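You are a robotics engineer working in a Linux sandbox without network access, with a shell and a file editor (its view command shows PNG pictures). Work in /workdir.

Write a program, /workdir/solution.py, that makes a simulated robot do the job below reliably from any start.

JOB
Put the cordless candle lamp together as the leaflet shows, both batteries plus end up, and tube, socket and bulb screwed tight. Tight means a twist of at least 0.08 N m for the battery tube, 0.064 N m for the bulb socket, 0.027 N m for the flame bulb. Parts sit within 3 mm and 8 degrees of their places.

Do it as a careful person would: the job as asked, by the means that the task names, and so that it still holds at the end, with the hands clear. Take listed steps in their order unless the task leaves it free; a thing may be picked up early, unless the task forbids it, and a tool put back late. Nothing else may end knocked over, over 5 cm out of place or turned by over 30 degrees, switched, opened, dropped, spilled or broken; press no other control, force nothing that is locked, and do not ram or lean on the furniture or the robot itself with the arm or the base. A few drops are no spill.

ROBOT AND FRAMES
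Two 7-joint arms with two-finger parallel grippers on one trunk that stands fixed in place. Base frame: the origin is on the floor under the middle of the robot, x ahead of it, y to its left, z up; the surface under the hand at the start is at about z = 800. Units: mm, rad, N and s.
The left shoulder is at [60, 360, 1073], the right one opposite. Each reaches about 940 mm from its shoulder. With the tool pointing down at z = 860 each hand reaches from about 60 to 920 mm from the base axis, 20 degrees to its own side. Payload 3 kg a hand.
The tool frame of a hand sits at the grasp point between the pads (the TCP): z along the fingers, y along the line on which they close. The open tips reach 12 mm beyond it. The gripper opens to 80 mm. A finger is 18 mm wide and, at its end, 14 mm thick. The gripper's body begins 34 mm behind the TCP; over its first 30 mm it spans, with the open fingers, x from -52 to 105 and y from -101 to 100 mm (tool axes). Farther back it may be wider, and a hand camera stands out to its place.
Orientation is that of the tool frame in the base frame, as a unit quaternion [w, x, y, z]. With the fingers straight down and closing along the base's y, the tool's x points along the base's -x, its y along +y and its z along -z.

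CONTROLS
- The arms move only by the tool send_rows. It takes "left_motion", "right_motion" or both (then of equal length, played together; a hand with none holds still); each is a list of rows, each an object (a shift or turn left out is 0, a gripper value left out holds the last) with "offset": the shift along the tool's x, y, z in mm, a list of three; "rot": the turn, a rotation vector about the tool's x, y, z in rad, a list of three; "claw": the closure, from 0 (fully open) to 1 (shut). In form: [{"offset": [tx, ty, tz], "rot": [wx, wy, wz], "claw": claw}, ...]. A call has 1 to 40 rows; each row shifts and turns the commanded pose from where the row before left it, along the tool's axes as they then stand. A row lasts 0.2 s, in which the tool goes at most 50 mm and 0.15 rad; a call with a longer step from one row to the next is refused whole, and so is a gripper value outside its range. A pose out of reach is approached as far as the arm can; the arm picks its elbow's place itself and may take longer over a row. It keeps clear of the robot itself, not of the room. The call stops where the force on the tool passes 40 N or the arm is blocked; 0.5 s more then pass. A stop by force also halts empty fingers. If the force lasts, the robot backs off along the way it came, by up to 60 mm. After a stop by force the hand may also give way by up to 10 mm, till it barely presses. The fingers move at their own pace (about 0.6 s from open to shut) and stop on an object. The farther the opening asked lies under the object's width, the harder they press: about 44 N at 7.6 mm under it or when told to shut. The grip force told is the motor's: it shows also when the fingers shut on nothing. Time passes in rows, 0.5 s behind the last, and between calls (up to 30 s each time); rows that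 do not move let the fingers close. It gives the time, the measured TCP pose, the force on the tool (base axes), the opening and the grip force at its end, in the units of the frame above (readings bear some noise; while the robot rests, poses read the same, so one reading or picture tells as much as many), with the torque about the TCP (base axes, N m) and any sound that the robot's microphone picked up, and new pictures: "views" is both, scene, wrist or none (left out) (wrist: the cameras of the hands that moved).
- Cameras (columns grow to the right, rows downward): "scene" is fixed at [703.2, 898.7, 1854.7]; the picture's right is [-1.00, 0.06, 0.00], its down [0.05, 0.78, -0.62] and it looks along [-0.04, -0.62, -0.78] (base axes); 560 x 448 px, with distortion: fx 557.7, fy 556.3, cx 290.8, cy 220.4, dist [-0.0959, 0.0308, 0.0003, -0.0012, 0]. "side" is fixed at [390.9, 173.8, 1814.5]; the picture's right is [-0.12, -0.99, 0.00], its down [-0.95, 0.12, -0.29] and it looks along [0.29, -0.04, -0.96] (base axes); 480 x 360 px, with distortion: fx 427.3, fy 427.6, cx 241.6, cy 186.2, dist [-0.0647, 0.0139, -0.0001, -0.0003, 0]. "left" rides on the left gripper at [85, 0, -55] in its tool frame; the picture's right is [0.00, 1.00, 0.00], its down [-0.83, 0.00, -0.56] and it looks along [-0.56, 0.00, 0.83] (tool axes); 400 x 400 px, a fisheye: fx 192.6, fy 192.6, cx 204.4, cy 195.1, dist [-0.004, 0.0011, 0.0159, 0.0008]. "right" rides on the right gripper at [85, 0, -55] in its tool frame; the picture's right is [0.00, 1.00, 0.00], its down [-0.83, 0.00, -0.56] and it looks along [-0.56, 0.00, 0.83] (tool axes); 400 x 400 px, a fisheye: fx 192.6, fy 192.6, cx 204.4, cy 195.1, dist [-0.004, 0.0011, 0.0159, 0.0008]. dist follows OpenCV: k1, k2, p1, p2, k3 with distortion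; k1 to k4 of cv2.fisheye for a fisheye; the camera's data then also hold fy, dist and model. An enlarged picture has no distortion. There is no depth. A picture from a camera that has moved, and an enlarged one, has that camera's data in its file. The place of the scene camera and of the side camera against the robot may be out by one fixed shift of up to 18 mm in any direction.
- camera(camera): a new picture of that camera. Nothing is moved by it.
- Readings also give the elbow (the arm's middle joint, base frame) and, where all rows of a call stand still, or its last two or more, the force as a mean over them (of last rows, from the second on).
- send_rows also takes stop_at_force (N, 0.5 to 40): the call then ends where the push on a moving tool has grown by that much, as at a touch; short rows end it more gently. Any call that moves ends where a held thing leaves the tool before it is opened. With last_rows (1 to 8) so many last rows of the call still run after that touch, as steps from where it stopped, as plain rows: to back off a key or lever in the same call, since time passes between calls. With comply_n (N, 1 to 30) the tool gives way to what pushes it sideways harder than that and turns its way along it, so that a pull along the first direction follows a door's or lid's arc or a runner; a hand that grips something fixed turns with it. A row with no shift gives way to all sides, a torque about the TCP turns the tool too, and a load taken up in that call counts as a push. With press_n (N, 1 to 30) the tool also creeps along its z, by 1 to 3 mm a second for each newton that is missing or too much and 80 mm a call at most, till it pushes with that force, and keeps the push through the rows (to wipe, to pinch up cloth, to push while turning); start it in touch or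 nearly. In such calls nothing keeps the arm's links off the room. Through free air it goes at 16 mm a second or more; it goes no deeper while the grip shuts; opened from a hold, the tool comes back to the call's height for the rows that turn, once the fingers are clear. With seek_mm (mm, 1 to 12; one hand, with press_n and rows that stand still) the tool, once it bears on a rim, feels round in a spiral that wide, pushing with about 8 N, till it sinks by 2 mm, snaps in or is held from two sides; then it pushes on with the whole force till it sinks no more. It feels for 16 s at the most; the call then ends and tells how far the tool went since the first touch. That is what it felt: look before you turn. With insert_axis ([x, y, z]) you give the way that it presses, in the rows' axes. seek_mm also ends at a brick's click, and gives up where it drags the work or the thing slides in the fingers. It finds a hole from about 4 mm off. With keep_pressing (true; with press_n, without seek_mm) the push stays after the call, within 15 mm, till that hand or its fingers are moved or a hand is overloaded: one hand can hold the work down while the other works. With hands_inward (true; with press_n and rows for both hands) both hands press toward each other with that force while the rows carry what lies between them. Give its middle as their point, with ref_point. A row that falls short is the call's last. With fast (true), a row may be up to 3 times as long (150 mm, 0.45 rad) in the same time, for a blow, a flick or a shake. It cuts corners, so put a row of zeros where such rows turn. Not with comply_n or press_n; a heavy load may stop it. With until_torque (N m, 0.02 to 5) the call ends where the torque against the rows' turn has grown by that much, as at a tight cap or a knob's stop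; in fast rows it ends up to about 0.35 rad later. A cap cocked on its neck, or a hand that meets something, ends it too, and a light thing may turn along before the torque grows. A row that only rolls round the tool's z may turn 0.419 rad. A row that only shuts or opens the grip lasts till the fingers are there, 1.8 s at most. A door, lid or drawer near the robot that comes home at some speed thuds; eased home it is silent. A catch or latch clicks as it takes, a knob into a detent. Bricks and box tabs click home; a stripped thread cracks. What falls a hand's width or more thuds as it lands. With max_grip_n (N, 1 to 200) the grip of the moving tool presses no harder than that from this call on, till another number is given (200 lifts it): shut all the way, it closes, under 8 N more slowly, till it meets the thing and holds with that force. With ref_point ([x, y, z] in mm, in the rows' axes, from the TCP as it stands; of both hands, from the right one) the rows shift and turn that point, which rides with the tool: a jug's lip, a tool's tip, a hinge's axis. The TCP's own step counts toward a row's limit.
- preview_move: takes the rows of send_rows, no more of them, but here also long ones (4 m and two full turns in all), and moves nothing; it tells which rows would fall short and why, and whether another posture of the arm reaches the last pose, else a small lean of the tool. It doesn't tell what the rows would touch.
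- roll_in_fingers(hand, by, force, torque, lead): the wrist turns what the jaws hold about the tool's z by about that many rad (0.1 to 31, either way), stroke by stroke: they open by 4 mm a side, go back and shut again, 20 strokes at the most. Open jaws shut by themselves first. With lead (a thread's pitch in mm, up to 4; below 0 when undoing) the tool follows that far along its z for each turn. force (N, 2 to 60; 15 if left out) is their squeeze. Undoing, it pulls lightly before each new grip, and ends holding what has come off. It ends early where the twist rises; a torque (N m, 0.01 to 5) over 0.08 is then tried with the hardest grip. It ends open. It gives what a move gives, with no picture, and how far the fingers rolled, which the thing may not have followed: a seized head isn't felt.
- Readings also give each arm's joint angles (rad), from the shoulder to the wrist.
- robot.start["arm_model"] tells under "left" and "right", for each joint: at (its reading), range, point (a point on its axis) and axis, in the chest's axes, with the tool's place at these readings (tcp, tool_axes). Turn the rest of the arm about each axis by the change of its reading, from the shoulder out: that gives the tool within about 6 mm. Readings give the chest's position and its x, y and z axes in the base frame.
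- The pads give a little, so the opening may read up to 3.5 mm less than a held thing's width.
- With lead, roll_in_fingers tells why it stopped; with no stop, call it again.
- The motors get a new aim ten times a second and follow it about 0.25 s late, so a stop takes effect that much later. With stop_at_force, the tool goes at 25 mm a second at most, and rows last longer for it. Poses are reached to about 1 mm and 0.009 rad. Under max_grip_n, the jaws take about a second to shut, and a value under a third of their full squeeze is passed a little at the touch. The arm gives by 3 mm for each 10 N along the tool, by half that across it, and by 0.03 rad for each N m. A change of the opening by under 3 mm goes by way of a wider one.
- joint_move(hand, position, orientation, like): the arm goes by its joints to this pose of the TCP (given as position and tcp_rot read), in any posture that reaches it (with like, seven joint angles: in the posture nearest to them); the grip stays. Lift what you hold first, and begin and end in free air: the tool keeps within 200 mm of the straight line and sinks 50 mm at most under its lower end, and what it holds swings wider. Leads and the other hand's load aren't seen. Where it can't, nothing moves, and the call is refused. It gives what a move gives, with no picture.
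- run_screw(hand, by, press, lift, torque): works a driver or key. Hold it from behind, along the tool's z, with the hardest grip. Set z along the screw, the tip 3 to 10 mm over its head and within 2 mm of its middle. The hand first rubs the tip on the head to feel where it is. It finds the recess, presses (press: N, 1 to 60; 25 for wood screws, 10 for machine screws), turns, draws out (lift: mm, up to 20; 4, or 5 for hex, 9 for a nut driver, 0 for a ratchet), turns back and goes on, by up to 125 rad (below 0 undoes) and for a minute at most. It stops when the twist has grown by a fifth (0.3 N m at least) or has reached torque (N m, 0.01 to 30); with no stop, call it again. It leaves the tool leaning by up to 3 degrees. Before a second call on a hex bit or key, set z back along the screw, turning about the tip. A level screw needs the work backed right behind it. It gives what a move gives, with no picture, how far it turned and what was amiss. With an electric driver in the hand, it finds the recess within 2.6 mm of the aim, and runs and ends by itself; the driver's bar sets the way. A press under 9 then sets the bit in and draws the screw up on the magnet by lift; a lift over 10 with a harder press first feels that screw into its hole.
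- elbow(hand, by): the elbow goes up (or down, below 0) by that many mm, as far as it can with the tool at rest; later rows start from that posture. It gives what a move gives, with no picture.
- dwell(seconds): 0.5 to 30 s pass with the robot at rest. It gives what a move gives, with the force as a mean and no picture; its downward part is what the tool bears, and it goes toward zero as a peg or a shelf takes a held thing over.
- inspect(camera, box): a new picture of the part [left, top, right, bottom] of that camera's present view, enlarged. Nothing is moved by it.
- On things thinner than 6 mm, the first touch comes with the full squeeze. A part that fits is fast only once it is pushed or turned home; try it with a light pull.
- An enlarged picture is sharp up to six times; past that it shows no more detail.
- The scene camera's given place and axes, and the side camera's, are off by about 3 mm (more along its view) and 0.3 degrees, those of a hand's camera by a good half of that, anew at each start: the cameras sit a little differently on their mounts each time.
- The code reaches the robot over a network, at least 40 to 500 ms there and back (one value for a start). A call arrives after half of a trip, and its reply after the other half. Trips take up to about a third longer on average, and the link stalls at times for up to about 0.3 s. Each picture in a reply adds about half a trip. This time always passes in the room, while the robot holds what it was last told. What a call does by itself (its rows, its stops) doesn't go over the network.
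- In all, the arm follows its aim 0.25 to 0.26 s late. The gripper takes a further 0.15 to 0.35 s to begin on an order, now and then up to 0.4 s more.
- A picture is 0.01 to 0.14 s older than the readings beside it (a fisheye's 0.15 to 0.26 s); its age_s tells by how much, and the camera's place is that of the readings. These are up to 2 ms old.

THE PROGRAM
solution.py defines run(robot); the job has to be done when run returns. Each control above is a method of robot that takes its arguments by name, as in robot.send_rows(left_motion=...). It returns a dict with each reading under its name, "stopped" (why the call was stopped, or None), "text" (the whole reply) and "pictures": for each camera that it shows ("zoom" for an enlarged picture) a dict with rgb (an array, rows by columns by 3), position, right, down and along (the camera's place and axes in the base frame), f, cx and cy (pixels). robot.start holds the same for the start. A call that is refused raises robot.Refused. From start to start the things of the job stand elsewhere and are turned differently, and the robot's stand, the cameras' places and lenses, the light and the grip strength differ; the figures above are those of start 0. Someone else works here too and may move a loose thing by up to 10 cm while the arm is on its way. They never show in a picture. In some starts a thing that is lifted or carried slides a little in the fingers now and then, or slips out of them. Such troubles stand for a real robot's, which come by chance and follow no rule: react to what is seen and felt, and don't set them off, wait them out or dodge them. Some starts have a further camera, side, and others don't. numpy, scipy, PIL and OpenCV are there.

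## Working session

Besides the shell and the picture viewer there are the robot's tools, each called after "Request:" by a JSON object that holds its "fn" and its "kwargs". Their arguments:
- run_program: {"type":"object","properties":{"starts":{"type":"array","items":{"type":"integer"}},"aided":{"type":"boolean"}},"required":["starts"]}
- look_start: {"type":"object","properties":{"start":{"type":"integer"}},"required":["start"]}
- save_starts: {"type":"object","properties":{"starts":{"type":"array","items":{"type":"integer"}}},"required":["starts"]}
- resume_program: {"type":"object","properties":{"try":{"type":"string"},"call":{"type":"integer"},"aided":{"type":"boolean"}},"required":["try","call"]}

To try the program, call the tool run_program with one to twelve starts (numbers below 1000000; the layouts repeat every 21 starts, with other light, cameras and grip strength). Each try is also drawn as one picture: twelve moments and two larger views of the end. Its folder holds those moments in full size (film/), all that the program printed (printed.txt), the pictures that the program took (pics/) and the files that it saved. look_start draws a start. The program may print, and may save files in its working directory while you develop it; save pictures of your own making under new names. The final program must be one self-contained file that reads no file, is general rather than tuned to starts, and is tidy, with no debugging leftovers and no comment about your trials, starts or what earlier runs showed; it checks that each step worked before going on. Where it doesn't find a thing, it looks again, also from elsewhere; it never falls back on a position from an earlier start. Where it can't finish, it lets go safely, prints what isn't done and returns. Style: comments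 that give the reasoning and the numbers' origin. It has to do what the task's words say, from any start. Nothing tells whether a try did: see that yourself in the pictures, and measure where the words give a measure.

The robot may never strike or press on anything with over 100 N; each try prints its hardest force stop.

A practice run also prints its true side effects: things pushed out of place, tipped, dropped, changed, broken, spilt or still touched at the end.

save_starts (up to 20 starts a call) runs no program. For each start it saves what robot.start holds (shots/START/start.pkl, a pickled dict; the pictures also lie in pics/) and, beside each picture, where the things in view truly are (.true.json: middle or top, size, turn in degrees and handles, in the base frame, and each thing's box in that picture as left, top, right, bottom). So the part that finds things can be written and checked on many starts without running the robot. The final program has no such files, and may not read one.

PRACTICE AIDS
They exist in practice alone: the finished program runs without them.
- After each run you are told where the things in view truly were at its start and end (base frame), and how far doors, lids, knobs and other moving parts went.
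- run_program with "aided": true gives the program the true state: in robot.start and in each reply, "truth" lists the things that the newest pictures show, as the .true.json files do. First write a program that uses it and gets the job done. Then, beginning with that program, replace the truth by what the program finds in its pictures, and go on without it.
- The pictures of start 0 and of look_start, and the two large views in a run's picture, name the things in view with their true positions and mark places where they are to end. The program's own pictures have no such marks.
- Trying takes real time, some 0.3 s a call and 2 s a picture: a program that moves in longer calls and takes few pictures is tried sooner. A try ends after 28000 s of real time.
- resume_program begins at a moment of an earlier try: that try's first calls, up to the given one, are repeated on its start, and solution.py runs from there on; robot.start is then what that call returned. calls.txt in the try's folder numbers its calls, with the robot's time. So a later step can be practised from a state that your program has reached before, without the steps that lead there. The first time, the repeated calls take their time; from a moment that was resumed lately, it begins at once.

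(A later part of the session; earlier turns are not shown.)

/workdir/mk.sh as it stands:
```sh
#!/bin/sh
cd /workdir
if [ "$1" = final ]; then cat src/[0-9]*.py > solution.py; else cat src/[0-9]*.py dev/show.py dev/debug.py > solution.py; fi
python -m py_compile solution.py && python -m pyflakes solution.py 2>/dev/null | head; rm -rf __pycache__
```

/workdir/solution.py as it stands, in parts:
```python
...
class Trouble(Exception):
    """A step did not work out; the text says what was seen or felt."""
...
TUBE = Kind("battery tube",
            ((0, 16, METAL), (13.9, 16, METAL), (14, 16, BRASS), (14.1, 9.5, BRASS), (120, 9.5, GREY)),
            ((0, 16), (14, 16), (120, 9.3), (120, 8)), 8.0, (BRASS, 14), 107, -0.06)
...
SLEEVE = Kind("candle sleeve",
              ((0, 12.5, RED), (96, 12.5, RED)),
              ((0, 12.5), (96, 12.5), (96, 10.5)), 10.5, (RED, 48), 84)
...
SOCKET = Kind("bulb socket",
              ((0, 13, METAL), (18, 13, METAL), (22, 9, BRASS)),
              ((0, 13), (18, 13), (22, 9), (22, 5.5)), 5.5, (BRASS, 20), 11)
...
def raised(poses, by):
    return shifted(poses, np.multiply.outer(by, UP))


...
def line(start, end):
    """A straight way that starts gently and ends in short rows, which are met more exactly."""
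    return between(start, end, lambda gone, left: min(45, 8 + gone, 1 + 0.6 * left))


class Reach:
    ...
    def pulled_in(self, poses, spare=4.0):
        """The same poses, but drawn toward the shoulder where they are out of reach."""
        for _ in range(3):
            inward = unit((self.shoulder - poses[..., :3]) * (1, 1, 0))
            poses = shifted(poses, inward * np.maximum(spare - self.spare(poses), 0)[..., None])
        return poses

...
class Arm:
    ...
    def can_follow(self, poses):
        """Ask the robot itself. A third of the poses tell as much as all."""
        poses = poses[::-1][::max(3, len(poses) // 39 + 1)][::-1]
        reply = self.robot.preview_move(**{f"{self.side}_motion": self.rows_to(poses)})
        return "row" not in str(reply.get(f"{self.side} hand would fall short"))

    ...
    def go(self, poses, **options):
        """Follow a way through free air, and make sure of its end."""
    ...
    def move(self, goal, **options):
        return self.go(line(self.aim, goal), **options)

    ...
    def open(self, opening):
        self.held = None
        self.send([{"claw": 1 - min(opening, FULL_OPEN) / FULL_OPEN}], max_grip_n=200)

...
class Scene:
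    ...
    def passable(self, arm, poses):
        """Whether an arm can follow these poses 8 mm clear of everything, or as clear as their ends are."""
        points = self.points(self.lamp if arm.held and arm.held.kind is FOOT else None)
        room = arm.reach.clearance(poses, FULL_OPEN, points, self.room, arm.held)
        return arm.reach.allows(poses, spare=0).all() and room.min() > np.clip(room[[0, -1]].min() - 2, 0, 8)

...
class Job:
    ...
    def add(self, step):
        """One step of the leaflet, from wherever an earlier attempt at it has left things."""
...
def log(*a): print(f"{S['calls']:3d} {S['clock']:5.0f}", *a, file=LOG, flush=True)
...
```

```bash
cd /workdir; cat src/4_plan.py
```

```text
# ---------------------------------------------------------------------------------------------
# Choosing grips and places
# ---------------------------------------------------------------------------------------------
# Costs are counted in degrees of the tool's lean. A part gripped from straight above lies in the
# pads' grooves, where its place is known best; a lean brings parts beyond that into reach, and
# lets a lying part be turned upright.

TILTS = np.radians([0, -10, 10, -20, 20, 25, -30, 30, -40, 40, -45, -50, 50, -60])
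SKEWS = np.radians([0, 30, 55])     # the shutting fingers turn a lying part by this much
STEEPEST = (-1.27, 0.92)    # tilts from which the camera still sees how a part stands
PLAY = 20.0                 # the fingers open this much wider than the part
GAP = 15.0                  # kept over a part or the lamp while looking at it
SECOND_GRIP = 25.0          # cost of letting go of a part on the lamp and gripping it anew to screw it
DETOUR = 120.0              # cost of setting a part down elsewhere first
FOOT_MOVE = 30.0
HOPELESS = 900.0


@dataclass(frozen=True)
class Choice:
    """A pose for an arm. For a grip also the fingers' opening, the part, and how that is to be set
    down, if not on the lamp."""
    cost: float = np.inf
    arm: Arm = None
    pose: np.ndarray = None
    opening: float = None
    part: Part = None
    target: Part = None

    def dearer(self, cost):
        return replace(self, cost=self.cost + cost)


def cheapest(choices):
    return min(choices, key=lambda choice: choice.cost, default=Choice())


def opening_for(part, skew=0.0):
    """Askew, the part also passes along the fingers' 18 mm."""
    return min((part.kind.width + 18 * np.sin(skew)) / np.cos(skew) + PLAY, FULL_OPEN)


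def grip_poses(part, yaws, tilt, height=None):
    """The pads' middle goes to the part's grip height, or as near as the fingers' corners allow:
    they keep 1.5 mm over the table or the foot's dome. A lying part is so low that they may touch."""
    poses = poses_for(part.at(height or part.kind.grip), PAD * UP, yaws, tilt)
    floor = TABLE + (17.5 if part.kind is FOOT else 0.0) + 1.5 * part.upright
    poses[..., 2] = np.maximum(poses[..., 2], floor + 12 * np.cos(tilt) + 9.5 * np.abs(np.sin(tilt)))
    return poses


def grips_on(part, reach, tilt, skew):
    """A standing part can be gripped at any yaw, a lying one anywhere along it."""
    if part.upright:
        return grip_poses(part, reach.yaws(part.base), tilt)
    kind = part.kind
    heights = [kind.grip] if kind is BULB else np.linspace(11, kind.height - 11, int(kind.height / 25) + 1)
    return np.vstack([grip_poses(part, reach.yaws_along(part, skew), tilt, height) for height in heights])


def in_fingers(part, pose):
    """The part in the tool frame once the fingers have shut. They bring it to their middle plane,
    and a slim part that is about along them into their grooves."""
    held = part.seen_from(pose[:3], rotation_of(pose))
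    if held.axis[2] < -0.9995:
        return Part(part.kind, held.base * (part.kind.width > 30, 0, 1), -UP)
    height, axis = (PAD * UP - held.base) @ held.axis, unit(held.axis * (1, 0, 1))
    return Part(part.kind, held.at(height) * (1, 0, 1) - height * axis, axis)


def hover_over(part, poses):
    """The same poses with the finger tips a gap over the part's top."""
    return raised(poses, part.skin[:, 2].max() + GAP + 12 - poses[..., 2])


def placing_poses(target, held, yaws):
    return poses_for(target.base, held.base, yaws, tilt_of(held, target))


def mount_poses(lamp, held, height, yaws):
    return poses_for(lamp.at(height), held.base, yaws, tilt_of(held))


def lookout_poses(lamp, held, step, yaws):
    """Over the lamp but a little beyond it, so that the held part does not hide its top."""
    camera_side = np.sign(np.cross(held.axis, CAMERA_PLACE - held.base)[1])
    return shifted(mount_poses(lamp, held, step.meets + GAP, yaws), -camera_side * (held.kind.widest + 12) * heading(yaws))


def in_groove(held):
    return held.axis[2] < -0.9999


@dataclass
class Scene:
    """What is known to stand where, and what the arms can do about it."""
    arms: list
    room: Room
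    lamp: Part
    loose: list

    @property
    def parts(self):
        return [self.lamp, *self.loose]

    def having(self, old, new):
        """The scene with a part moved. None for the old one adds a part, for the new one removes it."""
        if old is self.lamp or (new and new.kind is self.lamp.kind):
            return replace(self, lamp=new or old)
        return replace(self, loose=[part for part in (*self.loose, new) if part and part is not old])

    def points(self, *but):
        return np.vstack([self.room.points, *(part.skin for part in self.parts if part not in but)])

    def passable(self, arm, poses):
        """Whether an arm can follow these poses 8 mm clear of everything, or as clear as their ends are."""
        points = self.points(self.lamp if arm.held and arm.held.kind is FOOT else None)
        room = arm.reach.clearance(poses, FULL_OPEN, points, self.room, arm.held)
        return arm.reach.allows(poses, spare=0).all() and room.min() > np.clip(room[[0, -1]].min() - 2, 0, 8)

    def costs(self, arm, poses, before, opening, but=None):
        """How tight each of these poses is, when it is to be reached from one before it."""
        costs = np.full(len(poses), np.inf)
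        usable = arm.reach.allows(poses) & arm.reach.allows(before) if len(poses) else []
        if np.any(usable):
            points, both = self.points(but), (poses[usable], before[usable])
            room = np.min([arm.reach.clearance(one, opening, points, self.room) for one in both], 0)
            spare = np.min([arm.reach.spare(one) for one in both], 0)
            costs[usable] = (0.25 * np.maximum(20 - room, 0) ** 2 + np.maximum(20 - spare, 0)
                             + np.abs(arm.reach.wind(both[0]) - np.mean(WIND)) + np.where(room < 2, np.inf, 0))
        for pose in arm.shunned:
            costs += DETOUR * (np.abs(poses - pose) < (20, 20, 20, 0.15, 0.15, 0.6)).all(1)
        return costs

    def easiest(self, arm, poses, before, opening, but=None):
        costs = self.costs(arm, poses, before, opening, but)
        return cheapest(Choice(cost, arm, pose) for cost, pose in zip(costs, poses))

    def gripping(self, part, then, limit=np.inf):
        """The best grip on a part, counting then(arm, held), the choice that would follow it."""
        best = Choice()
        for skew, tilt, arm in itertools.product(SKEWS[:1 if part.upright else None], TILTS, self.arms):
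            # With a positive tilt the camera is under the hand and sees the table too flatly.
            effort = np.degrees(abs(tilt) * (1.5 if tilt > 0 else 1.0) + 2 * skew)
            if effort >= min(best.cost, limit):
                continue
            poses, opening = grips_on(part, arm.reach, tilt, skew), opening_for(part, skew)
            costs = self.costs(arm, poses, hover_over(part, poses), opening, part) + effort
            for index in np.argsort(costs)[:1 if part.upright else None]:
                if costs[index] < min(best.cost, limit):
                    after = then(arm, in_fingers(part, poses[index]))
                    best = cheapest([best, Choice(costs[index] + after.cost, arm, poses[index], opening, part, after.target)])
        return best

    def mounting(self, arm, held, step):
        """The pose with which a held part is let go of or screwed, lowest on the lamp."""
        lowest = self.lowest(held, step)
        if not STEEPEST[0] < tilt_of(held) < STEEPEST[1] or lowest > step.enters:
            return Choice()
        yaws = arm.reach.yaws(self.lamp.base)
        poses = mount_poses(self.lamp, held, lowest, yaws)
        choice = self.easiest(arm, poses, lookout_poses(self.lamp, held, step, yaws), opening_for(held), self.lamp)
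        return choice.dearer(SECOND_GRIP * (step.tight > 0 and not (in_groove(held) and self.serves(arm))))

    def lowest(self, held, step):
        """How far down a part can be taken before the hand comes within 2 mm of the lamp."""
        heights = np.arange(step.meets, step.seat - 1, -1.0)
        poses = raised(mount_poses(self.lamp, held, 0.0, 0.0), heights)
        blocked = hand_gaps(poses, held.kind.width, self.lamp.skin) < 2
        return heights[max(blocked.argmax() - 1, 0)] if blocked.any() else step.seat

    def serves(self, arm, margin=0.0):
        """Whether the hand can turn all the way round over the lamp, from the tube's grip up."""
        poses = poses_for(self.lamp.at(135.0), np.zeros(3), arm.reach.yaws(self.lamp.base, 0.4), 0.0)
        return (arm.reach.allows(raised(poses, 80.0), spare=5 + margin).all()
                and arm.reach.clearance(poses, 50, self.room.points, self.room).min() > 5 + margin)

    @property
    def workable(self):
        """With a margin, since the foot creeps by up to a centimetre while parts are screwed on."""
        return any(self.serves(arm, 12.0) for arm in self.arms)

    def vantage(self, arm, lamp, beside, yaw):
        """An upright pose over the lamp, about at this yaw, with the lamp so far toward the camera."""
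        yaws = arm.reach.yaws(lamp.base)
        poses = hover_over(lamp, poses_for(lamp.base, beside * heading(0.0), yaws, 0.0))
        free = arm.reach.allows(poses) & (arm.reach.clearance(poses, 50, self.points(), self.room) > 8)
        return poses[np.argmin(np.abs(yaws - yaw) + 100 * ~free)]

    def setting_down(self, arm, held, target, but=None):
        if not STEEPEST[0] < tilt_of(held, target) < STEEPEST[1]:
            return Choice()
        yaws = arm.reach.yaws(target.base) if target.upright else arm.reach.yaws_along(target)
        poses = placing_poses(target, held, yaws)
        poses = poses[rotation_of(poses) @ held.axis @ target.axis > 0.9]
        choice = self.easiest(arm, poses, hover_over(target, poses), opening_for(held), but)
        # The bulb stands on a contact of 2 mm radius, and is easily upset.
        return replace(choice, target=target).dearer(DETOUR * (held.kind is BULB and target.upright))

    def free_places(self, size, near, but=None):
        """Places on the bare table for a thing of this radius, 45 mm apart and the best first: up to
        80 mm from the other parts and from the front edge counts, and so does being near a point."""
        room = self.room
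        places = grid(np.arange(room.front, room.back, 15), np.arange(room.right, room.left, 15), [TABLE])
        places = places[room.holds(places, size + 12)]
        gaps = [np.linalg.norm((places[:, None] - part.skin)[..., :2], axis=-1).min(1)
                for part in self.parts if part is not but]
        gaps = np.min([*gaps, places[:, 0] - room.front], 0) - size
        order = np.argsort(np.linalg.norm(places - near, axis=1) / 8 - np.minimum(gaps, 80))
        places = places[order][gaps[order] > 12]
        while len(places):
            yield places[0]
            places = places[np.linalg.norm(places - places[0], axis=1) > 44]

    def targets(self, kind, toppled, but=None):
        """Ways to set a part down where a hand gets at it from above. A toppled one may also be laid
        with its upper end toward a shoulder, from where a hand leans at ease."""
        size = max(kind.widest, toppled * kind.height / 2)
        places = ((place, [arm for arm in self.arms if arm.reach.spare(np.pad(place + 120 * UP, (0, 3))) > 25])
                  for place in self.free_places(size, self.lamp.base, but))
        for place, arms in itertools.islice((pair for pair in places if pair[1]), 10):
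            yield standing(kind, *place[:2])
            yield from (lying(kind, *place[:2], arm.reach.bearing(place) + np.pi) for arm in arms if toppled)

    def moving(self, part, options, limit=np.inf):
        """The best grip with which to set a part down as one of the options has it."""
        def then(arm, held):
            return cheapest(self.setting_down(arm, held, option.target, part).dearer(option.cost) for option in options)

        return self.gripping(part, then, limit - cheapest(options).cost) if options else Choice()

    def bringing(self, part, step, detours=0, limit=np.inf):
        """The first grip of the best way to bring a part to the lamp. On each detour, the part itself
        or one of its neighbours is set down elsewhere."""
        best = self.gripping(part, lambda arm, held: self.mounting(arm, held, step), limit)
        nearest = sorted(self.loose, key=lambda other: np.linalg.norm(other.middle - part.middle))
        for mover in nearest[:4] if detours else ():
            def rest(target):
                scene, goal = self.having(mover, target), target if mover is part else part
                return Choice(scene.bringing(goal, step, detours - 1, left).cost + DETOUR, target=target)

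            limit = min(limit, best.cost)
            left = limit - DETOUR - self.gripping(mover, lambda arm, held: Choice(0.0), limit - DETOUR).cost
            if left > 0 and (mover is part or rest(None).cost < left + DETOUR):
                options = (rest(target) for target in self.targets(mover.kind, not mover.upright, mover))
                options = list(itertools.islice((option for option in options if option.cost < left + DETOUR), 6))
                best = cheapest([best, self.moving(mover, options, limit)])
        return best

    def fetching(self, step, detours=0):
        """The same for a step, with as few detours as will do; of two batteries, that which is easier."""
        best = Choice()
        for count in range(detours + 1):
            for part in self.loose if best.cost > (2 * count - 1) * DETOUR else ():
                if part.kind is step.kind:
                    best = cheapest([best, self.bringing(part, step, count, min(best.cost, HOPELESS))])
        return best

    def cost_of_job(self, limit):
        """The cost of all steps with the foot where it is, counted only up to a limit."""
        scene, total = self, max(self.room.front + 90 - self.lamp.base[0], 0) / 3
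        for count, step in enumerate(STEPS[1:], 1):
            scene = replace(scene, lamp=replace(self.lamp, kind=built(count)))
            grip = scene.fetching(step)
            part = grip.part or next((part for part in scene.loose if part.kind is step.kind), None)
            if part is not None and grip.cost > DETOUR:
                grip = cheapest([grip, scene.gripping(part, lambda arm, held: Choice(DETOUR)), Choice(4 * DETOUR)])
            total += grip.cost if part else 0.0
            scene = scene.having(part, None)
            if total > limit:
                break
        return total

    def moving_foot(self):
        """The grip with which to take the foot to a better place to build on, if that pays."""
        least = self.cost_of_job(np.inf) if self.workable else np.inf
        places = self.free_places(FOOT.widest, np.mean([part.base for part in self.parts], 0), self.lamp)
        scenes = (replace(self, lamp=Part(FOOT, place, UP)) for place in places)
        best = None
        for scene in itertools.islice((scene for scene in scenes if scene.workable), 14):
            move = self.moving(self.lamp, [Choice(FOOT_MOVE, target=scene.lamp)], least)
            cost = move.cost + (scene.cost_of_job(least - move.cost) if move.cost < least else 0.0)
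            if cost < least:
                least, best = cost, move
        return best
```

```bash
cd /workdir; cat src/5_job.py
```

```text
# ---------------------------------------------------------------------------------------------
# The job
# ---------------------------------------------------------------------------------------------

# From these places, 60 mm over the leaflet's top edge, the hand cameras see all that the arms
# reach; the two boxes are the halves of the wide picture that look past the fingers.
LOOKOUTS = {"right": ((730, -330), (710, -90)), "left": ((710, 110), (700, 350))}
LOOKOUT_HEIGHT = 1130.0
LOOKOUT_BOXES = ([55, 45, 235, 225], [175, 45, 355, 225])
GRIP = 30.0
TOUCH = 4.0             # eight times the noise of the force readings
SEATED = 2.5            # the task allows 3 mm; a part's height is seen to half a mm
ATTEMPTS = 9


class Job:
    def __init__(self, robot):
        self.robot = robot
        self.arms = [Arm(robot, side) for side in LOOKOUTS]
        self.scene = None
        self.done = 1           # steps of the leaflet; the first is the foot itself
        self.attempt = 0        # at the present step
        self.offers = 0         # how often the part that was last picked up has been brought to the lamp

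    @property
    def holder(self):
        return next((arm for arm in self.arms if arm.held), None)

    def on_lamp(self, step):
        """Whether the step's part has been left on the lamp: it went there and is nowhere else."""
        needed = sum(later.kind is step.kind for later in STEPS[self.done:])
        return self.offers and not self.holder and sum(part.kind is step.kind for part in self.scene.loose) < needed

    # Getting about

    def above(self, arm, pose, extra=0.0):
        """The pose raised till the hand is 20 mm over the tallest part, wherever that may stand."""
        tallest = max(built(min(self.done + 1, len(STEPS))).height + 5, TUBE.height)
        return raised(pose, max(TABLE + tallest + 20 + extra + lowest_point(pose, arm.held) - pose[2], 0))

    def park(self, arm):
        """Out of the other arm's way and short of the sideboard."""
        goal = np.array([450, -480 * arm.reach.sign, LOOKOUT_HEIGHT, 0, 0, 0])
        if np.linalg.norm((arm.pose - goal)[:3]) > 10:
            self.cross(arm, goal)

    def travel(self, arm, goal, **options):
        for other in self.arms:
            if other is not arm:
                self.park(other)
        return self.cross(arm, goal, **options)

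    def cross(self, arm, goal, **options):
        """Up, across and down. Where the straight way across is barred, try it higher, and by way
        of an upright hand nearer the robot."""
        for extra, inward in itertools.product((0, 50, 100, 170), (None, 0, 120)):
            corners = [self.above(arm, pose, extra) for pose in (arm.aim, goal)]
            if inward is not None:
                corners.insert(1, shifted(np.mean(corners, 0) * (1, 1, 1, 0, 0, 1), -inward * heading(0.0)))
            legs = [arm.reach.pulled_in(line(*ends)) for ends in itertools.pairwise([arm.aim, *corners, goal])]
            across = np.vstack([legs[0][-1], *legs[1:-1]])
            if self.scene is None or self.scene.passable(arm, across):
                poses = np.vstack(legs)
                if arm.can_follow(poses):
                    return arm.go(poses, **options)
        raise Trouble(f"the {arm.side} arm has no free way to {goal[:3].round()}")

    # Looking

    def survey(self):
        """Find the furniture and all parts that are still to be used. Later attempts look from
        other places."""
        views = []
        shift = (50 * heading(2.4 * self.attempt) - 30 * heading(0.0)) * (self.attempt > 1)
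        for arm in self.arms:
            for x, y in LOOKOUTS[arm.side]:
                goal = shifted(np.array([x, y, LOOKOUT_HEIGHT, 0, -0.06, 0]), shift)
                reply = self.travel(arm, arm.reach.pulled_in(goal, 10), opening=FULL_OPEN, views="wrist")
                if arm.balance is None:
                    arm.calibrate(reply["pictures"][arm.side])
                views += [arm.zoom(box) for box in LOOKOUT_BOXES]
        room = Room(views) if self.scene is None else self.scene.room
        for view in views:
            room.hide_leaflet(view)
        # The part in hand before may be on the lamp by now.
        counts = range(self.done, self.done + 1 + bool(self.offers))
        score, lamp = max((spot([standing(built(count), 0, 0)], views, room, []) for count in counts), key=lambda pair: pair[0])
        if score < SPOTTED:
            raise Trouble("the foot is not to be seen")
        found = [lamp]
        # Large parts first: their brass and grey would otherwise pass for small ones.
        for kind in sorted((step.kind for step in STEPS[self.done:]), key=lambda kind: -kind.height * kind.widest):
            found += filter(None, [find(kind, views, room, found)])
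        self.scene = Scene(self.arms, room, replace(lamp, kind=built(self.done)), found[1:])

    def refresh(self, arm, picture):
        """Check the parts near the hand, and look for any that someone has moved. Tells if one was."""
        before, gone, view = self.scene, [], arm.view(picture)
        before.room.hide_leaflet(view)
        view.hide([arm.holding()] if arm.held else [])
        for part in sorted(before.parts, key=lambda part: np.linalg.norm(part.base - view.eye)):
            score, shown = likeness(part, view)
            if shown > 0.5 and score < SPOTTED and np.linalg.norm((part.base - arm.pose[:3])[:2]) < 200:
                gone.append(part)
            else:
                view.hide([part])
        for part in gone:
            score, found = spot([part], [view], before.room, [other for other in before.parts if other not in gone])
            if score > SPOTTED and np.linalg.norm(found.base - part.base) > 5:
                self.scene = self.scene.having(part, found)
        return self.scene is not before

    def pinpoint(self, arm, part, view=None, above=-np.inf):
        """A part's exact place on the table, from its edges above some z in an enlarged picture."""
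        view = view or arm.look_at(part.skin)
        others = [other for other in self.scene.parts if apart(other, part)]
        swing = None if part.upright else (UP, part.kind.height / 2, 0.3)
        found, strength = fit(view, part, np.eye(3)[:2], 8, swing, others, above)
        if strength < 0.3 or likeness(found, view)[0] < 0.2:
            raise Trouble(f"the {part.kind.name} is not where it was")
        return found

    def measure_held(self, arm, view):
        """See how the part lies in the fingers now, and tell whether it could be made out. It may have
        slid along itself; that it has swung as well has to show clearly to be believed."""
        tool = view.tool_position, view.tool_rotation
        part, height = arm.held.carried(*tool), (PAD * UP - arm.held.base) @ arm.held.axis
        slid = fit(view, part, [part.axis], 8)
        swung = fit(view, part, [part.axis], 8, (tool[1][:, 1], height, 0.25))
        part, strength = swung if swung[1] > slid[1] + 0.05 else slid
        if strength > 0.22:
            arm.held = part.seen_from(*tool)
        return strength > 0.22

    def examine(self, step, arm, beside=0.0):
        """Look at the lamp from above, with an arm that can work there; each attempt does so from
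        another side. Returns that arm, the picture, and the whole lamp as it should now be."""
        arm = next((other for other in (arm, *self.arms) if other and self.scene.serves(other)), arm or self.arms[0])
        lamp = replace(self.scene.lamp, kind=built(self.done + 1))
        pose = self.scene.vantage(arm, lamp, beside, arm.aim[5] + 0.9 * arm.reach.sign * (self.attempt % 4))
        if np.linalg.norm((pose - arm.aim)[:2]) < 5 and np.linalg.norm(arm.aim[3:5]) < 0.05:
            arm.move(raised(arm.aim, pose[2] - arm.aim[2]))
            arm.move(pose)
        else:
            self.travel(arm, pose, opening=opening_for(step))
        view = arm.look_at(lamp.skin)
        lamp = self.pinpoint(arm, lamp, view)
        self.scene.lamp = replace(lamp, kind=built(self.done))
        return arm, view, lamp

    def height_on_lamp(self, step, view):
        """The step's part as it sits on the lamp. It cannot be lower than its seat."""
        part = standing(step.kind, *self.scene.lamp.base[:2], step.seat + 6)
        part, strength = fit(view, part, [UP], 7, others=[self.scene.lamp])
        if strength < 0.3:
            raise Trouble(f"the {step.kind.name} is not to be seen on the lamp")
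        return part

    # Handling

    def take(self, arm, part, pose):
        """Go down to a part whose place is known exactly, and grip it."""
        ready = raised(hover_over(part, pose), 4 - GAP)
        arm.move(ready)
        if arm.feel(pose, 5 if part.upright else 2, TOUCH) and arm.pose[2] > pose[2] + 2.5:
            arm.move(ready)
            raise Trouble(f"the fingers met something on the way down to the {part.kind.name}")
        self.close_on(arm, part)

    def close_on(self, arm, part):
        arm.shut(GRIP)
        if not -4 < arm.opening - part.kind.width < 2:
            opening = arm.opening
            arm.open(max(opening, part.kind.width) + PLAY)
            raise Trouble(f"the fingers shut to {opening:.0f} mm on the {part.kind.name}")
        arm.held = in_fingers(part, arm.pose)

    def pick_up(self, choice):
        """Pick a part up as chosen, unless the view from over it shows that things have been moved."""
        arm, part = choice.arm, choice.part
        hover = hover_over(part, choice.pose)
        arm.shunned.append(choice.pose)         # till it has worked
        reply = self.travel(arm, arm.reach.pulled_in(self.above(arm, hover)), opening=choice.opening, views="wrist")
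        if not self.refresh(arm, reply["pictures"][arm.side]):
            arm.move(hover)
            found = self.pinpoint(arm, part)
            local = part.seen_from(choice.pose[:3], rotation_of(choice.pose)).base
            yaw = choice.pose[5] + np.cross(part.axis, found.axis)[2]
            self.take(arm, found, poses_for(found.base, local, yaw, choice.pose[3:5] @ -heading(yaw + np.pi / 2)[:2]))
            self.scene, self.offers = self.scene.having(part, None), 0
        arm.shunned.pop()

    def set_down(self, arm, target):
        """Put the held part on the table, and see how it is there."""
        choice = self.scene.setting_down(arm, arm.held, target, self.scene.lamp if target.kind is FOOT else None)
        if choice.cost == np.inf:
            return self.put_aside(arm)
        self.travel(arm, raised(choice.pose, 30.0))
        seen = target.upright and self.measure_held(arm, arm.look_at(arm.holding().skin))
        pose = placing_poses(target, arm.held, choice.pose[5])
        arm.move(raised(pose, 5.0 if seen else 15.0))
        if not arm.feel(raised(pose, -8.0), 1.0, TOUCH):
            raise Trouble(f"the {target.kind.name} did not meet the table")
        arm.open(opening_for(target))
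        arm.move(hover_over(target, arm.aim))
        self.scene = self.scene.having(None, self.pinpoint(arm, target))

    def put_aside(self, arm):
        kind = arm.held.kind
        but = self.scene.lamp if kind is FOOT else None
        best = cheapest(self.scene.setting_down(arm, arm.held, target, but).dearer(DETOUR * (not target.upright))
                        for target in self.scene.targets(kind, abs(tilt_of(arm.held)) > 0.5, but))
        if best.cost == np.inf:
            raise Trouble(f"there is no place to set the {kind.name} down")
        self.set_down(arm, best.target)

    def place_foot(self):
        """Move the foot, if that lets the arms get at the lamp and the parts better."""
        while not self.holder and (choice := self.scene.moving_foot()):
            self.pick_up(choice)
        if self.holder:
            self.set_down(self.holder, choice.target)

    def fetch(self, step):
        """Pick up the step's part in a way in which it can go onto the lamp."""
        for _ in range(6):
            if not any(part.kind is step.kind for part in self.scene.loose):
                raise Trouble(f"no {step.kind.name} is to be seen")
            choice = self.scene.fetching(step, detours=2)
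            if choice.cost == np.inf:
                break
            self.pick_up(choice)
            if self.holder and choice.target is None:
                return
            if self.holder:
                self.set_down(self.holder, choice.target)
        raise Trouble(f"there is no way to bring the {step.kind.name} to the lamp")

    def aim_at_lamp(self, arm, step):
        """Bring the held part over the lamp and see both in one picture. Returns the hand's yaw."""
        for _ in range(4):
            choice = self.scene.mounting(arm, arm.held, step)
            if choice.cost == np.inf:
                raise Trouble(f"the {step.kind.name} cannot be set on the lamp as it is held")
            lamp, tilt, yaw = self.scene.lamp, tilt_of(arm.held), choice.pose[5]
            self.travel(arm, lookout_poses(lamp, arm.held, step, yaw))
            # The lamp's top tells its place best, unless the camera is about level with it.
            top = TABLE + (lamp.kind.height - 45) * (tilt < 0.55)
            view = arm.look_at(np.vstack([arm.holding().skin, lamp.skin[lamp.skin[:, 2] > top]]))
            if not self.measure_held(arm, view):
                raise Trouble(f"the {step.kind.name} is not to be made out in the fingers")
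            if abs(tilt_of(arm.held) - tilt) < 0.07:
                view.hide([arm.holding()])
                try:
                    self.scene.lamp = self.pinpoint(arm, lamp, view, top)
                    return yaw
                except Trouble:
                    if not self.refresh(arm, self.robot.camera(camera=arm.side)["pictures"][arm.side]):
                        raise
        raise Trouble(f"the {step.kind.name} keeps moving in the fingers")

    def insert(self, arm, step):
        """Lower the held part onto the lamp till it bears, or as far as the hand can go."""
        self.offers += 1
        yaw = self.aim_at_lamp(arm, step)
        lamp, held = self.scene.lamp, arm.held

        def at(height):
            return mount_poses(lamp, held, height, yaw)

        def height():
            return arm.holding().base[2] - TABLE

        arm.move(at(step.meets + 8))
        arm.move(at(step.meets + 3))
        lowest = self.scene.lowest(held, step)
        if arm.feel(at(step.enters - 2), 1.5, TOUCH) and height() > step.enters:
            arm.seek(-held.axis)
            if height() > step.enters:
                arm.move(raised(arm.pose, GAP))
                raise Trouble(f"the {step.kind.name} does not go on")
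        elif not step.tight or height() < step.enters - 1.5:
            arm.feel(raised(arm.aim, lowest - (lowest == step.seat) * 3 - height()), 4, TOUCH)
        self.scene.lamp = standing(lamp.kind, *arm.holding().base[:2])
        if not (step.tight and in_groove(held) and self.scene.serves(arm)):
            part = arm.holding()
            arm.open(opening_for(part))
            arm.move(arm.reach.pulled_in(hover_over(part, arm.aim)))

    def take_on_lamp(self, step, arm):
        """Grip the step's part from straight above where it sits on the lamp."""
        arm, view, _ = self.examine(step, arm)
        part = self.height_on_lamp(step, view)
        pose = grip_poses(part, arm.reach.yaws(part.base).max(), 0.0)
        if hand_gaps(pose[None], part.kind.width, self.scene.lamp.skin) < 1:
            raise Trouble(f"the fingers do not reach the {step.kind.name} on the lamp")
        arm.move(hover_over(part, pose), opening=opening_for(part))
        self.take(arm, part, pose)
        return arm

    def screw(self, arm, step):
        """Screw the part that is held on the lamp tight, stroke by stroke, and let go of it."""
        scene, kind = self.scene, step.kind
        yaws = arm.reach.yaws(scene.lamp.base)
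        # The press holds the foot on the table against the twist: 0.02 N m for each N. The twist
        # exceeds what is asked by three times the noise of its readings.
        press, twist = 120 * step.tight + 3, step.tight + 0.07
        for stroke in range(8):     # the threads have three turns, which take five strokes
            if stroke:
                arm.roll(yaws.max())
                arm.move(grip_poses(part, yaws.max(), 0.0))
                self.close_on(arm, part)
            try:
                # A quick stroke also feels the foot's inertia, so a slow one has the last word.
                tight = (arm.roll(yaws.min(), press=press, torque=twist)
                         and arm.roll(max(arm.aim[5] - 0.8, yaws.min() - 0.2), 0.08, press, twist))
                if np.linalg.norm((arm.pose[:3] - scene.lamp.base)[:2]) > 2:
                    scene.lamp = standing(scene.lamp.kind, *arm.pose[:2])
                part = standing(kind, *scene.lamp.base[:2], max(arm.holding().base[2] - TABLE, step.seat))
            finally:
                arm.open(opening_for(step))
            if tight:
                return
        raise Trouble(f"the {kind.name} does not get tight")

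    def confirm(self, step, arm):
        """See that the step's part sits at its height. A battery shows from straight over the tube."""
        arm, view, lamp = self.examine(step, arm, CAMERA_PLACE[0] * (step.kind is BATTERY))
        if step.kind is BATTERY:
            view = arm.look_at(lamp.circle(lamp.kind.height, 10), 3)
            seated = cap_strength(view, standing(BATTERY, *lamp.base[:2], step.seat + 1)) > 0.4
        else:
            seated = likeness(lamp, view)[0] > 0.5 and self.height_on_lamp(step, view).base[2] < TABLE + step.seat + SEATED
        if not seated:
            raise Trouble(f"the {step.kind.name} does not sit as it should")
        self.scene.lamp = lamp

    def add(self, step):
        """One step of the leaflet, from wherever an earlier attempt at it has left things."""
        if self.done == 1 and not self.holder and not self.offers and not any(map(self.scene.serves, self.arms)):
            self.place_foot()
        if self.on_lamp(step) and not step.tight and self.attempt % 3 == 0:
            self.take_on_lamp(step, None)       # two looks have found it amiss: set it on anew
        elif not self.holder and not self.on_lamp(step):
            self.fetch(step)
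        arm = self.holder
        if arm:
            self.insert(arm, step)
        if step.tight:
            arm = self.holder or self.take_on_lamp(step, arm)
            self.screw(arm, step)
        self.confirm(step, arm)
        self.done, self.offers = self.done + 1, 0

    def persist(self, action, *arguments):
        """Try an action till it works. After a mishap a part in hand is offered to the lamp once
        more; otherwise it is put aside, and everything is looked at anew."""
        for self.attempt in range(ATTEMPTS):
            try:
                if self.holder and self.offers != 1:
                    self.put_aside(self.holder)
                if not self.holder and (self.attempt or self.scene is None):
                    self.survey()
                return action(*arguments)
            except (Trouble, self.robot.Refused) as trouble:
                print(f"Step {self.done + 1}, attempt {self.attempt + 1}: {trouble}.")
        raise Trouble("too many attempts")

    def withdraw(self):
        """Let go of what is still held, on the table, and take the hands away."""
        for arm in sorted(self.arms, key=lambda arm: -arm.pose[0]):
            for _ in range(3):
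                with suppress(Trouble, self.robot.Refused):
                    if arm.held:
                        self.put_aside(arm)
                    self.park(arm)
                    break


def run(robot):
    job = Job(robot)
    with suppress(Trouble):
        job.persist(job.place_foot)
        for step in STEPS[1:]:
            job.persist(job.add, step)
    job.withdraw()
    missing = ", ".join(step.kind.name for step in STEPS[job.done:])
    print(f"Not done: {missing}." if missing else "The lamp is together.")
```

```bash
cd /workdir; cat dev/debug.py; cat dev/show.py | head -80; cat tmp/lib.py; cat tmp/sum.py; cat tmp/sub.py; ls runs | tail -5
```

```text
# ---- development only ----
import pickle, time, traceback, os
np.set_printoptions(precision=1, suppress=True, linewidth=220)
LOG = open('log.txt', 'w'); S = dict(calls=0, clock=0, truth=None, n=0, views=0)
def log(*a): print(f"{S['calls']:3d} {S['clock']:5.0f}", *a, file=LOG, flush=True)
TRUE_NAME = {'foot': 'weighted lamp foot', 'lamp': 'weighted lamp foot'}
def swivel(r,k):
    w,x,y,z=r[k+'_tcp_rot']; t=Rotation.from_quat([x,y,z,w]).as_matrix()[:,2]; sh=np.array([60,360 if k=='left' else -360,1073.]); e=np.array(r[k+'_elbow'])
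    fl=np.array(r[k+'_position'])-207*t; wr=fl-88*square_to(fl-e,t); a=unit(wr-sh); up=square_to(UP,a); return np.arctan2((e-sh)@np.cross(up,a),(e-sh)@up)
class Spy:
    def __init__(s, robot): s.r = robot; s.start = robot.start; s.Refused = robot.Refused
    def __getattr__(s, name):
        def call(**kw):
            S['calls'] += 1
            try: r = getattr(s.r, name)(**kw)
            except s.r.Refused as e: log('REFUSED', name, e); raise
            S['clock'] = r.get('clock', S['clock'])
            if r.get('truth'): S['truth'] = r['truth']
            if name == 'send_rows':
                k = 'left' if 'left_motion' in kw else 'right'
                extra = [l[:170] for l in r['text'].split('\n') if not l.startswith(('left_', 'right_', 'chest', 'clock', 'truth')) and 'joints allow' not in l and 'so far' not in l and l.strip()]
                log(f"  . {k[0]} n={len(kw[k+'_motion'])}", {a: b for a, b in kw.items() if 'motion' not in a and a != 'insert_axis'} or '', np.array(r[k+'_position']), 'F', np.array(r[k+'_force']), f"Tz {r[k+'_ft_torque'][2]:.2f} w {r[k+'_grip_width']} j {' '.join(f'{a:.2f}' for a in r[k+'_joint angles'])} sw {swivel(r,k):.2f}", extra or '')
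            elif name == 'preview_move' and 'every row is' not in r['text']: log('  . preview', r['text'][:200])
            return r
        return call
def error(part):
    T = [t for t in S['truth'] or [] if t['name'] == TRUE_NAME.get(part.kind.name, part.kind.name)]
    if not T: return ''
    mid = part.at(20.0) if part.kind.name == 'lamp' else part.middle
    t = min(T, key=lambda t: np.linalg.norm(mid - t['centre']))
    return f"err {mid - t['centre']} tilt {np.degrees(np.arccos(min(part.axis[2], 1))):.0f}/{t['tilt']}"
def keep(view):
    if not hasattr(view, 'id'):
        S['views'] += 1; view.id = S['views']
        state = {k: v for k, v in view.__dict__.items() if k not in ('rgb', 'slopes', 'colours')}
        pickle.dump(dict(view=state, truth=S['truth'], balance=S.get('balance', {}).get(id(view))), open(f'v{view.id:03d}.pkl', 'wb'))
    return view.id
_view = Arm.view
def view(self, picture):
    v = _view(self, picture); v.balance = self.balance; keep(v); return v
Arm.view = view
def spy_fit(f):
    def g(view, part, *a, **k):
        found, strength = f(view, part, *a, **k); S['n'] += 1
        local = found.seen_from(view.tool_position, view.tool_rotation)
        like = likeness(found, view)
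        log(f"#{S['n']} v{keep(view)} fit{len(a[0])}{'s' if len(a) > 2 and a[2] else ''} {part.kind.name} moved {found.base - part.base} s={strength:.2f} like={like[0]:.2f}/{like[1]:.2f}", error(found), f"local {local.base} {np.degrees(tilt_of(local)):.1f}")
        cv2.imwrite(f"f{S['n']:03d}.jpg", overlay(view, [found], 1, f"{S['n']} {f.__name__} {strength:.2f}"), [1, 93])
        pickle.dump(dict(f=f.__name__, view=view.id, open=np.packbits(view.open), part=flat(part), found=flat(found), args=[[flat(p) if isinstance(p, Part) else p for p in x] if isinstance(x, list) else x for x in a]), open(f"f{S['n']:03d}.pkl", 'wb'))
        return found, strength
    return g
def flat(p): return (p.kind.name if p.kind.name != 'lamp' else [built(n) is p.kind for n in range(1, 9)].index(True) + 1, p.base, p.axis) if p else None
def unflat(t): return t and Part(built(t[0]) if isinstance(t[0], int) else {s.kind.name: s.kind for s in STEPS}[t[0]], t[1], t[2])
fit = spy_fit(fit)
_nub = cap_strength
def cap_strength(view, battery):
    s = _nub(view, battery); S['n'] += 1; log(f"#{S['n']} v{keep(view)} cap {battery.base} {s:.2f} other level {_nub(view, battery.shifted(UP * (50 if battery.base[2] < 870 else -50))):.2f}"); return s
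_spot = spot
def spot(models, views, *a, **k):
    score, part = _spot(models, views, *a, **k)
    log(f'spot {models[0].kind.name} in v{views[0].id}+{len(views)-1} {score:.2f}', *((part.base, part.axis.round(2).tolist(), error(part)) if part else ())); return score, part
def trace(name):
    f = getattr(Job, name)
    def g(self, *a, **k):
        log('>', name, *[x.side if isinstance(x, Arm) else x.kind.name if isinstance(x, (Step, Part)) else np.round(x, 2).tolist() if isinstance(x, np.ndarray) else f'{x.arm.side} {x.part.kind.name} cost {x.cost:.0f} {np.round(x.pose, 2).tolist()} -> {flat(x.target)}' if isinstance(x, Choice) else '' for x in a])
        if name in ('add', 'fetch'):
            sc = self.scene
            pickle.dump(dict(done=self.done, room=sc.room.__dict__, lamp=flat(sc.lamp), loose=[flat(p) for p in sc.loose], arms=[{k: flat(v) if k == 'held' else v for k, v in x.__dict__.items() if k not in ('robot', 'reach')} | dict(shoulder=x.reach.shoulder) for x in self.arms]), open(f"state_{S['calls']}.pkl", 'wb'))
        try: return f(self, *a, **k)
        except Trouble as e: log('! trouble in', name, e); raise
    setattr(Job, name, g)
for name in ('survey', 'pick_up', 'take_on_lamp', 'put_aside', 'set_down', 'place_foot', 'fetch', 'insert', 'screw', 'confirm', 'add', 'withdraw'): trace(name)
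_run = run
def run(robot):
    t0 = time.time()
    try: _run(Spy(robot))
    except Exception: log(traceback.format_exc()); print('CRASH', traceback.format_exc().splitlines()[-1])
    log('END'); print(f"robot time {S['clock']:.0f} s, calls {S['calls']}, real {time.time() - t0:.0f} s")

PAL={0:(0,0,0),BLUE:(110,60,30),CYAN:(255,220,0),GREY:(190,190,190),BRASS:(0,200,220),WOOD:(90,110,170),AMBER:(0,120,255),GREEN:(0,190,0),RED:(0,0,255)}
def class_image(v):
    lut=np.zeros((256,3),np.uint8)
    for k,c in PAL.items(): lut[k]=c
    im=lut[v.colours]; im[v.open==0]//=3; return im
def overlay(v,parts=(),scale=1,text=''):
    im=v.picture['rgb'][:,:,::-1].copy(); im[v.open==0]=im[v.open==0]*0.75
    if scale!=1: im=cv2.resize(im,None,fx=scale,fy=scale,interpolation=cv2.INTER_CUBIC)
    for k,part in enumerate(parts):
        if part is None: continue
        pts,_=edges_of(part,v)
        for u in (v.project(pts)+.5)*scale-.5:
            cv2.circle(im,tuple(np.round(np.clip(u,-999,2999)*16).astype(int).tolist()),10,[(0,255,0),(255,0,255),(0,255,255)][k%3],-1,cv2.LINE_AA,4)
    cv2.putText(im,text,(3,14),0,0.45,(255,255,255),1,cv2.LINE_AA)
    return im
import glob,pickle,time,sys,os
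exec(''.join(open(f).read() for f in sorted(glob.glob('/workdir/src/[0-9]*.py'))+['/workdir/dev/show.py']))
np.set_printoptions(precision=1,suppress=True,linewidth=200)
sys.path.insert(0,'/workdir/tmp'); from tile import tile
def rundir(p): return sorted(glob.glob('/workdir/runs/'+p))[-1]
def unflat(t): return t and Part(built(t[0]) if isinstance(t[0], int) else {s.kind.name: s.kind for s in STEPS}[t[0]], t[1], t[2])
def load_view(d,n):
    D=pickle.load(open(f'{d}/v{n:03d}.pkl','rb')); v=View.__new__(View); v.__dict__.update(D['view'])
    v.rgb=v.picture['rgb'].astype(np.float32); v.slopes={}; v.colours=v.classify(v.balance); v.truth=D['truth']; return v
def load_fit(d,n):
    F=pickle.load(open(f'{d}/f{n:03d}.pkl','rb')); v=load_view(d,F['view'])
    v.open=np.unpackbits(F['open']).reshape(v.open.shape)
    return v,unflat(F['part']),unflat(F['found']),[[unflat(p) if isinstance(p,tuple) else p for p in x] if isinstance(x,list) else x for x in F['args']]
TRUE_NAME = {'foot': 'weighted lamp foot', 'lamp': 'weighted lamp foot'}
def true_of(v,part):
    T=[t for t in v.truth or [] if t['name']==TRUE_NAME.get(part.kind.name,part.kind.name)]
    mid=part.at(20.0) if part.kind.name=='lamp' else part.middle
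    return min(T,key=lambda t:np.linalg.norm(mid-t['centre']),default=None),mid
def crop(v,im,pts,scale,size=400,margin=8):
    u=(v.project(pts)+.5)*scale; c=(u.min(0)+u.max(0))/2; h=np.ptp(u,axis=0).max()/2+margin*scale
    M=np.array([[size/2/h,0,-(c[0]-h)*size/2/h],[0,size/2/h,-(c[1]-h)*size/2/h]])
    return cv2.warpAffine(im,M,(size,size),flags=cv2.INTER_CUBIC)
class FR: start=pickle.load(open('/workdir/shots/3/start.pkl','rb'))
def load_state(d,call):
    S=pickle.load(open(f'{d}/state_{call}.pkl','rb')); job=Job(FR); job.done=S['done']
    room=Room.__new__(Room); room.__dict__.update(S['room'])
    for arm,a in zip(job.arms,S['arms']):
        a=dict(a); arm.reach.shoulder=a.pop('shoulder'); a['held']=unflat(a['held']); arm.__dict__.update(a); arm.can_follow=lambda p:True
    job.scene=Scene(job.arms,room,unflat(S['lamp']),[unflat(p) for p in S['loose']]); return job
import sys,glob,re
for d in sorted(glob.glob('/workdir/runs/'+sys.argv[1])):
    L=open(d+'/log.txt').read().splitlines(); out=[]
    for i,l in enumerate(L):
        if 'trouble in' in l and (i+1==len(L) or 'trouble in' not in L[i+1]): out.append(l[:3].strip()+':'+l.split('trouble in ')[1][:70])
        if 'seek_mm' in l: out.append(l[:3].strip()+':seek'+(re.findall(r'touch: (\[.*?\])',l) or [''])[0])
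        if 'left the tool' in l: out.append(l[:3].strip()+':SLIP'+re.findall(r'(\[.*?\]) F',l)[0]+re.findall(r'row \d+',l)[0]+'/'+re.findall(r'n=(\d+)',l)[0])
        if 'heard' in l: out.append(l[:3].strip()+':'+re.findall(r'heard[^\'"]*',l)[0][:30])
        if 'preview' in l or 'REFUSED' in l: out.append(l[:3].strip()+':'+l[12:130])
        m=re.search(r'fit_slide (.*?) moved \[(.*?)\]',l)
        if m and abs(float(m[2].split()[2]))>2.5 and 'fit_place lamp' not in L[i-1] and 'fit_slide' not in L[i-1]: out.append(l[:3].strip()+f':slid {m[1]} {m[2].split()[2]}')
        if re.search(r' spot .*\+0 ',l): out.append(l[:3].strip()+':'+l[10:70])
    print(d.split('/')[-1],L[-1][:9],' | '.join(out)[:int(sys.argv[2]) if len(sys.argv)>2 else 700])
def sub(p,*pairs):
    s=open('/workdir/'+p).read()
    for a,b in pairs:
        assert s.count(a)==1,(p,a,s.count(a))
        s=s.replace(a,b)
    open('/workdir/'+p,'w').write(s)
020_start77
020_start80
020_start81
021_start71
022_start66
```

```bash
cd /workdir; ./mk.sh; sed -i 's/fit_slide (\.\*?) moved/fit1s? (.*?) moved/; s/fit_place lamp/fit2 lamp/; s/'"'"'fit_slide'"'"' not in/'"'"'fit1'"'"' not in/' tmp/sum.py; grep -n fit1 tmp/sum.py
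```

```text
10:        m=re.search(r'fit1s? (.*?) moved \[(.*?)\]',l)
11:        if m and abs(float(m[2].split()[2]))>2.5 and 'fit2 lamp' not in L[i-1] and 'fit1' not in L[i-1]: out.append(l[:3].strip()+f':slid {m[1]} {m[2].split()[2]}')
```

Request:
{"fn": "run_program", "kwargs": {"starts": [71], "aided": true}}

```text
start 71: the program ran to its end; ended at 528 s after 248 calls; force stops 0; side effects: none; picture: runs/023_start71/film.png
truly, at the start (base frame, mm): weighted lamp foot middle [666.0, 190.0, 820.0], turned 109.0 degrees; battery middle [640.0, -273.0, 825.0], turned 1.0 degrees; battery middle [832.0, -403.0, 825.0], turned -54.0 degrees; candle sleeve middle [734.0, -130.0, 848.0], turned -22.0 degrees; holly ring middle [633.0, 2.0, 808.0], turned 136.0 degrees; battery tube middle [801.0, -154.0, 860.0], turned 170.0 degrees; bulb socket middle [731.0, -58.0, 811.0], turned 173.0 degrees; flame bulb middle [896.0, -165.0, 829.0], turned -177.0 degrees; drilled parts block middle [730.0, -350.0, 810.0], turned -90.0 degrees; leaflet middle [889.0, 170.0, 933.0], turned -90.0 degrees
truly, at the end (base frame, mm): weighted lamp foot middle [669.0, 192.0, 820.0], turned 88.0 degrees; battery middle [669.0, 192.0, 873.0], turned 148.0 degrees; battery middle [670.0, 192.0, 923.0], turned 78.0 degrees; candle sleeve middle [668.0, 191.0, 892.0], turned 111.0 degrees; holly ring middle [668.0, 191.0, 852.0], turned 155.0 degrees; battery tube middle [669.0, 192.0, 890.0], turned -95.0 degrees; bulb socket middle [669.0, 192.0, 954.0], turned -162.0 degrees; flame bulb middle [669.0, 192.0, 984.0], turned 148.0 degrees; drilled parts block middle [730.0, -350.0, 810.0], turned -90.0 degrees
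truly, parts that move: top wrapping sideboard drawer slides from 0 (shut) to 308 (open) mm: 0 at the start, 0 to 0 on the way, 0 at the end; right wrapping sideboard door turns from 0 (shut) to 108 (open) degrees: 0 at the start, 0 to 0 on the way, 0 at the end
The lamp is together.
robot time 528 s, calls 248, real 544 s
```

```bash
cd /workdir; cat > dev/sab.py <<'EOF'

# ---- development only: let parts topple, to practise the recovery ----
SAB = dict(steps=STEPS_TO_DROP, rng=None, did=set())
_insert = Job.insert
def insert(self, arm, step):
    if SAB['rng'] is None: SAB['rng'] = np.random.default_rng(int(abs(self.robot.start['left_position'][0] * 1000 + self.robot.start['right_position'][1] * 10)) + SEED)
    rng = SAB['rng']
    if self.done in SAB['steps'] and self.done not in SAB['did']:
        SAB['did'].add(self.done)
        log('SABOTAGE', step.kind.name)
        up = raised(arm.aim, rng.uniform(25, 60))
        arm.go(arm.reach.pulled_in(line(arm.aim, up)))
        if step.kind in (TUBE, SLEEVE, SOCKET):
            for _ in range(30):
                goal = arm.aim.copy(); a = rng.uniform(0, 6.3); goal[3:5] += (0.35 if step.kind is not SOCKET else 0.6) * np.array([np.cos(a), np.sin(a)])
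                if self.scene.passable(arm, line(arm.aim, goal)) and arm.can_follow(line(arm.aim, goal)): arm.move(goal); break
        arm.open(70)
        r = self.robot.dwell(seconds=2)
        arm.go(arm.reach.pulled_in(line(arm.aim, raised(arm.aim, 50))))
        r = self.robot.camera(camera='scene')
        log('TRUTH', [(t['name'], t['centre'], t['tilt']) for t in r['truth'] if t['name'] == step.kind.name])
        raise Trouble('dropped on purpose')
    return _insert(self, arm, step)
Job.insert = insert
EOF
cat > mksab.sh <<'EOF'
#!/bin/sh
cd /workdir
./mk.sh; sed "s/STEPS_TO_DROP/$1/; s/SEED/${2:-0}/" dev/sab.py >> solution.py; python -m py_compile solution.py; rm -rf __pycache__
EOF
chmod +x mksab.sh; ./mksab.sh "(2,3,7)"
```

```text
(no output)
```

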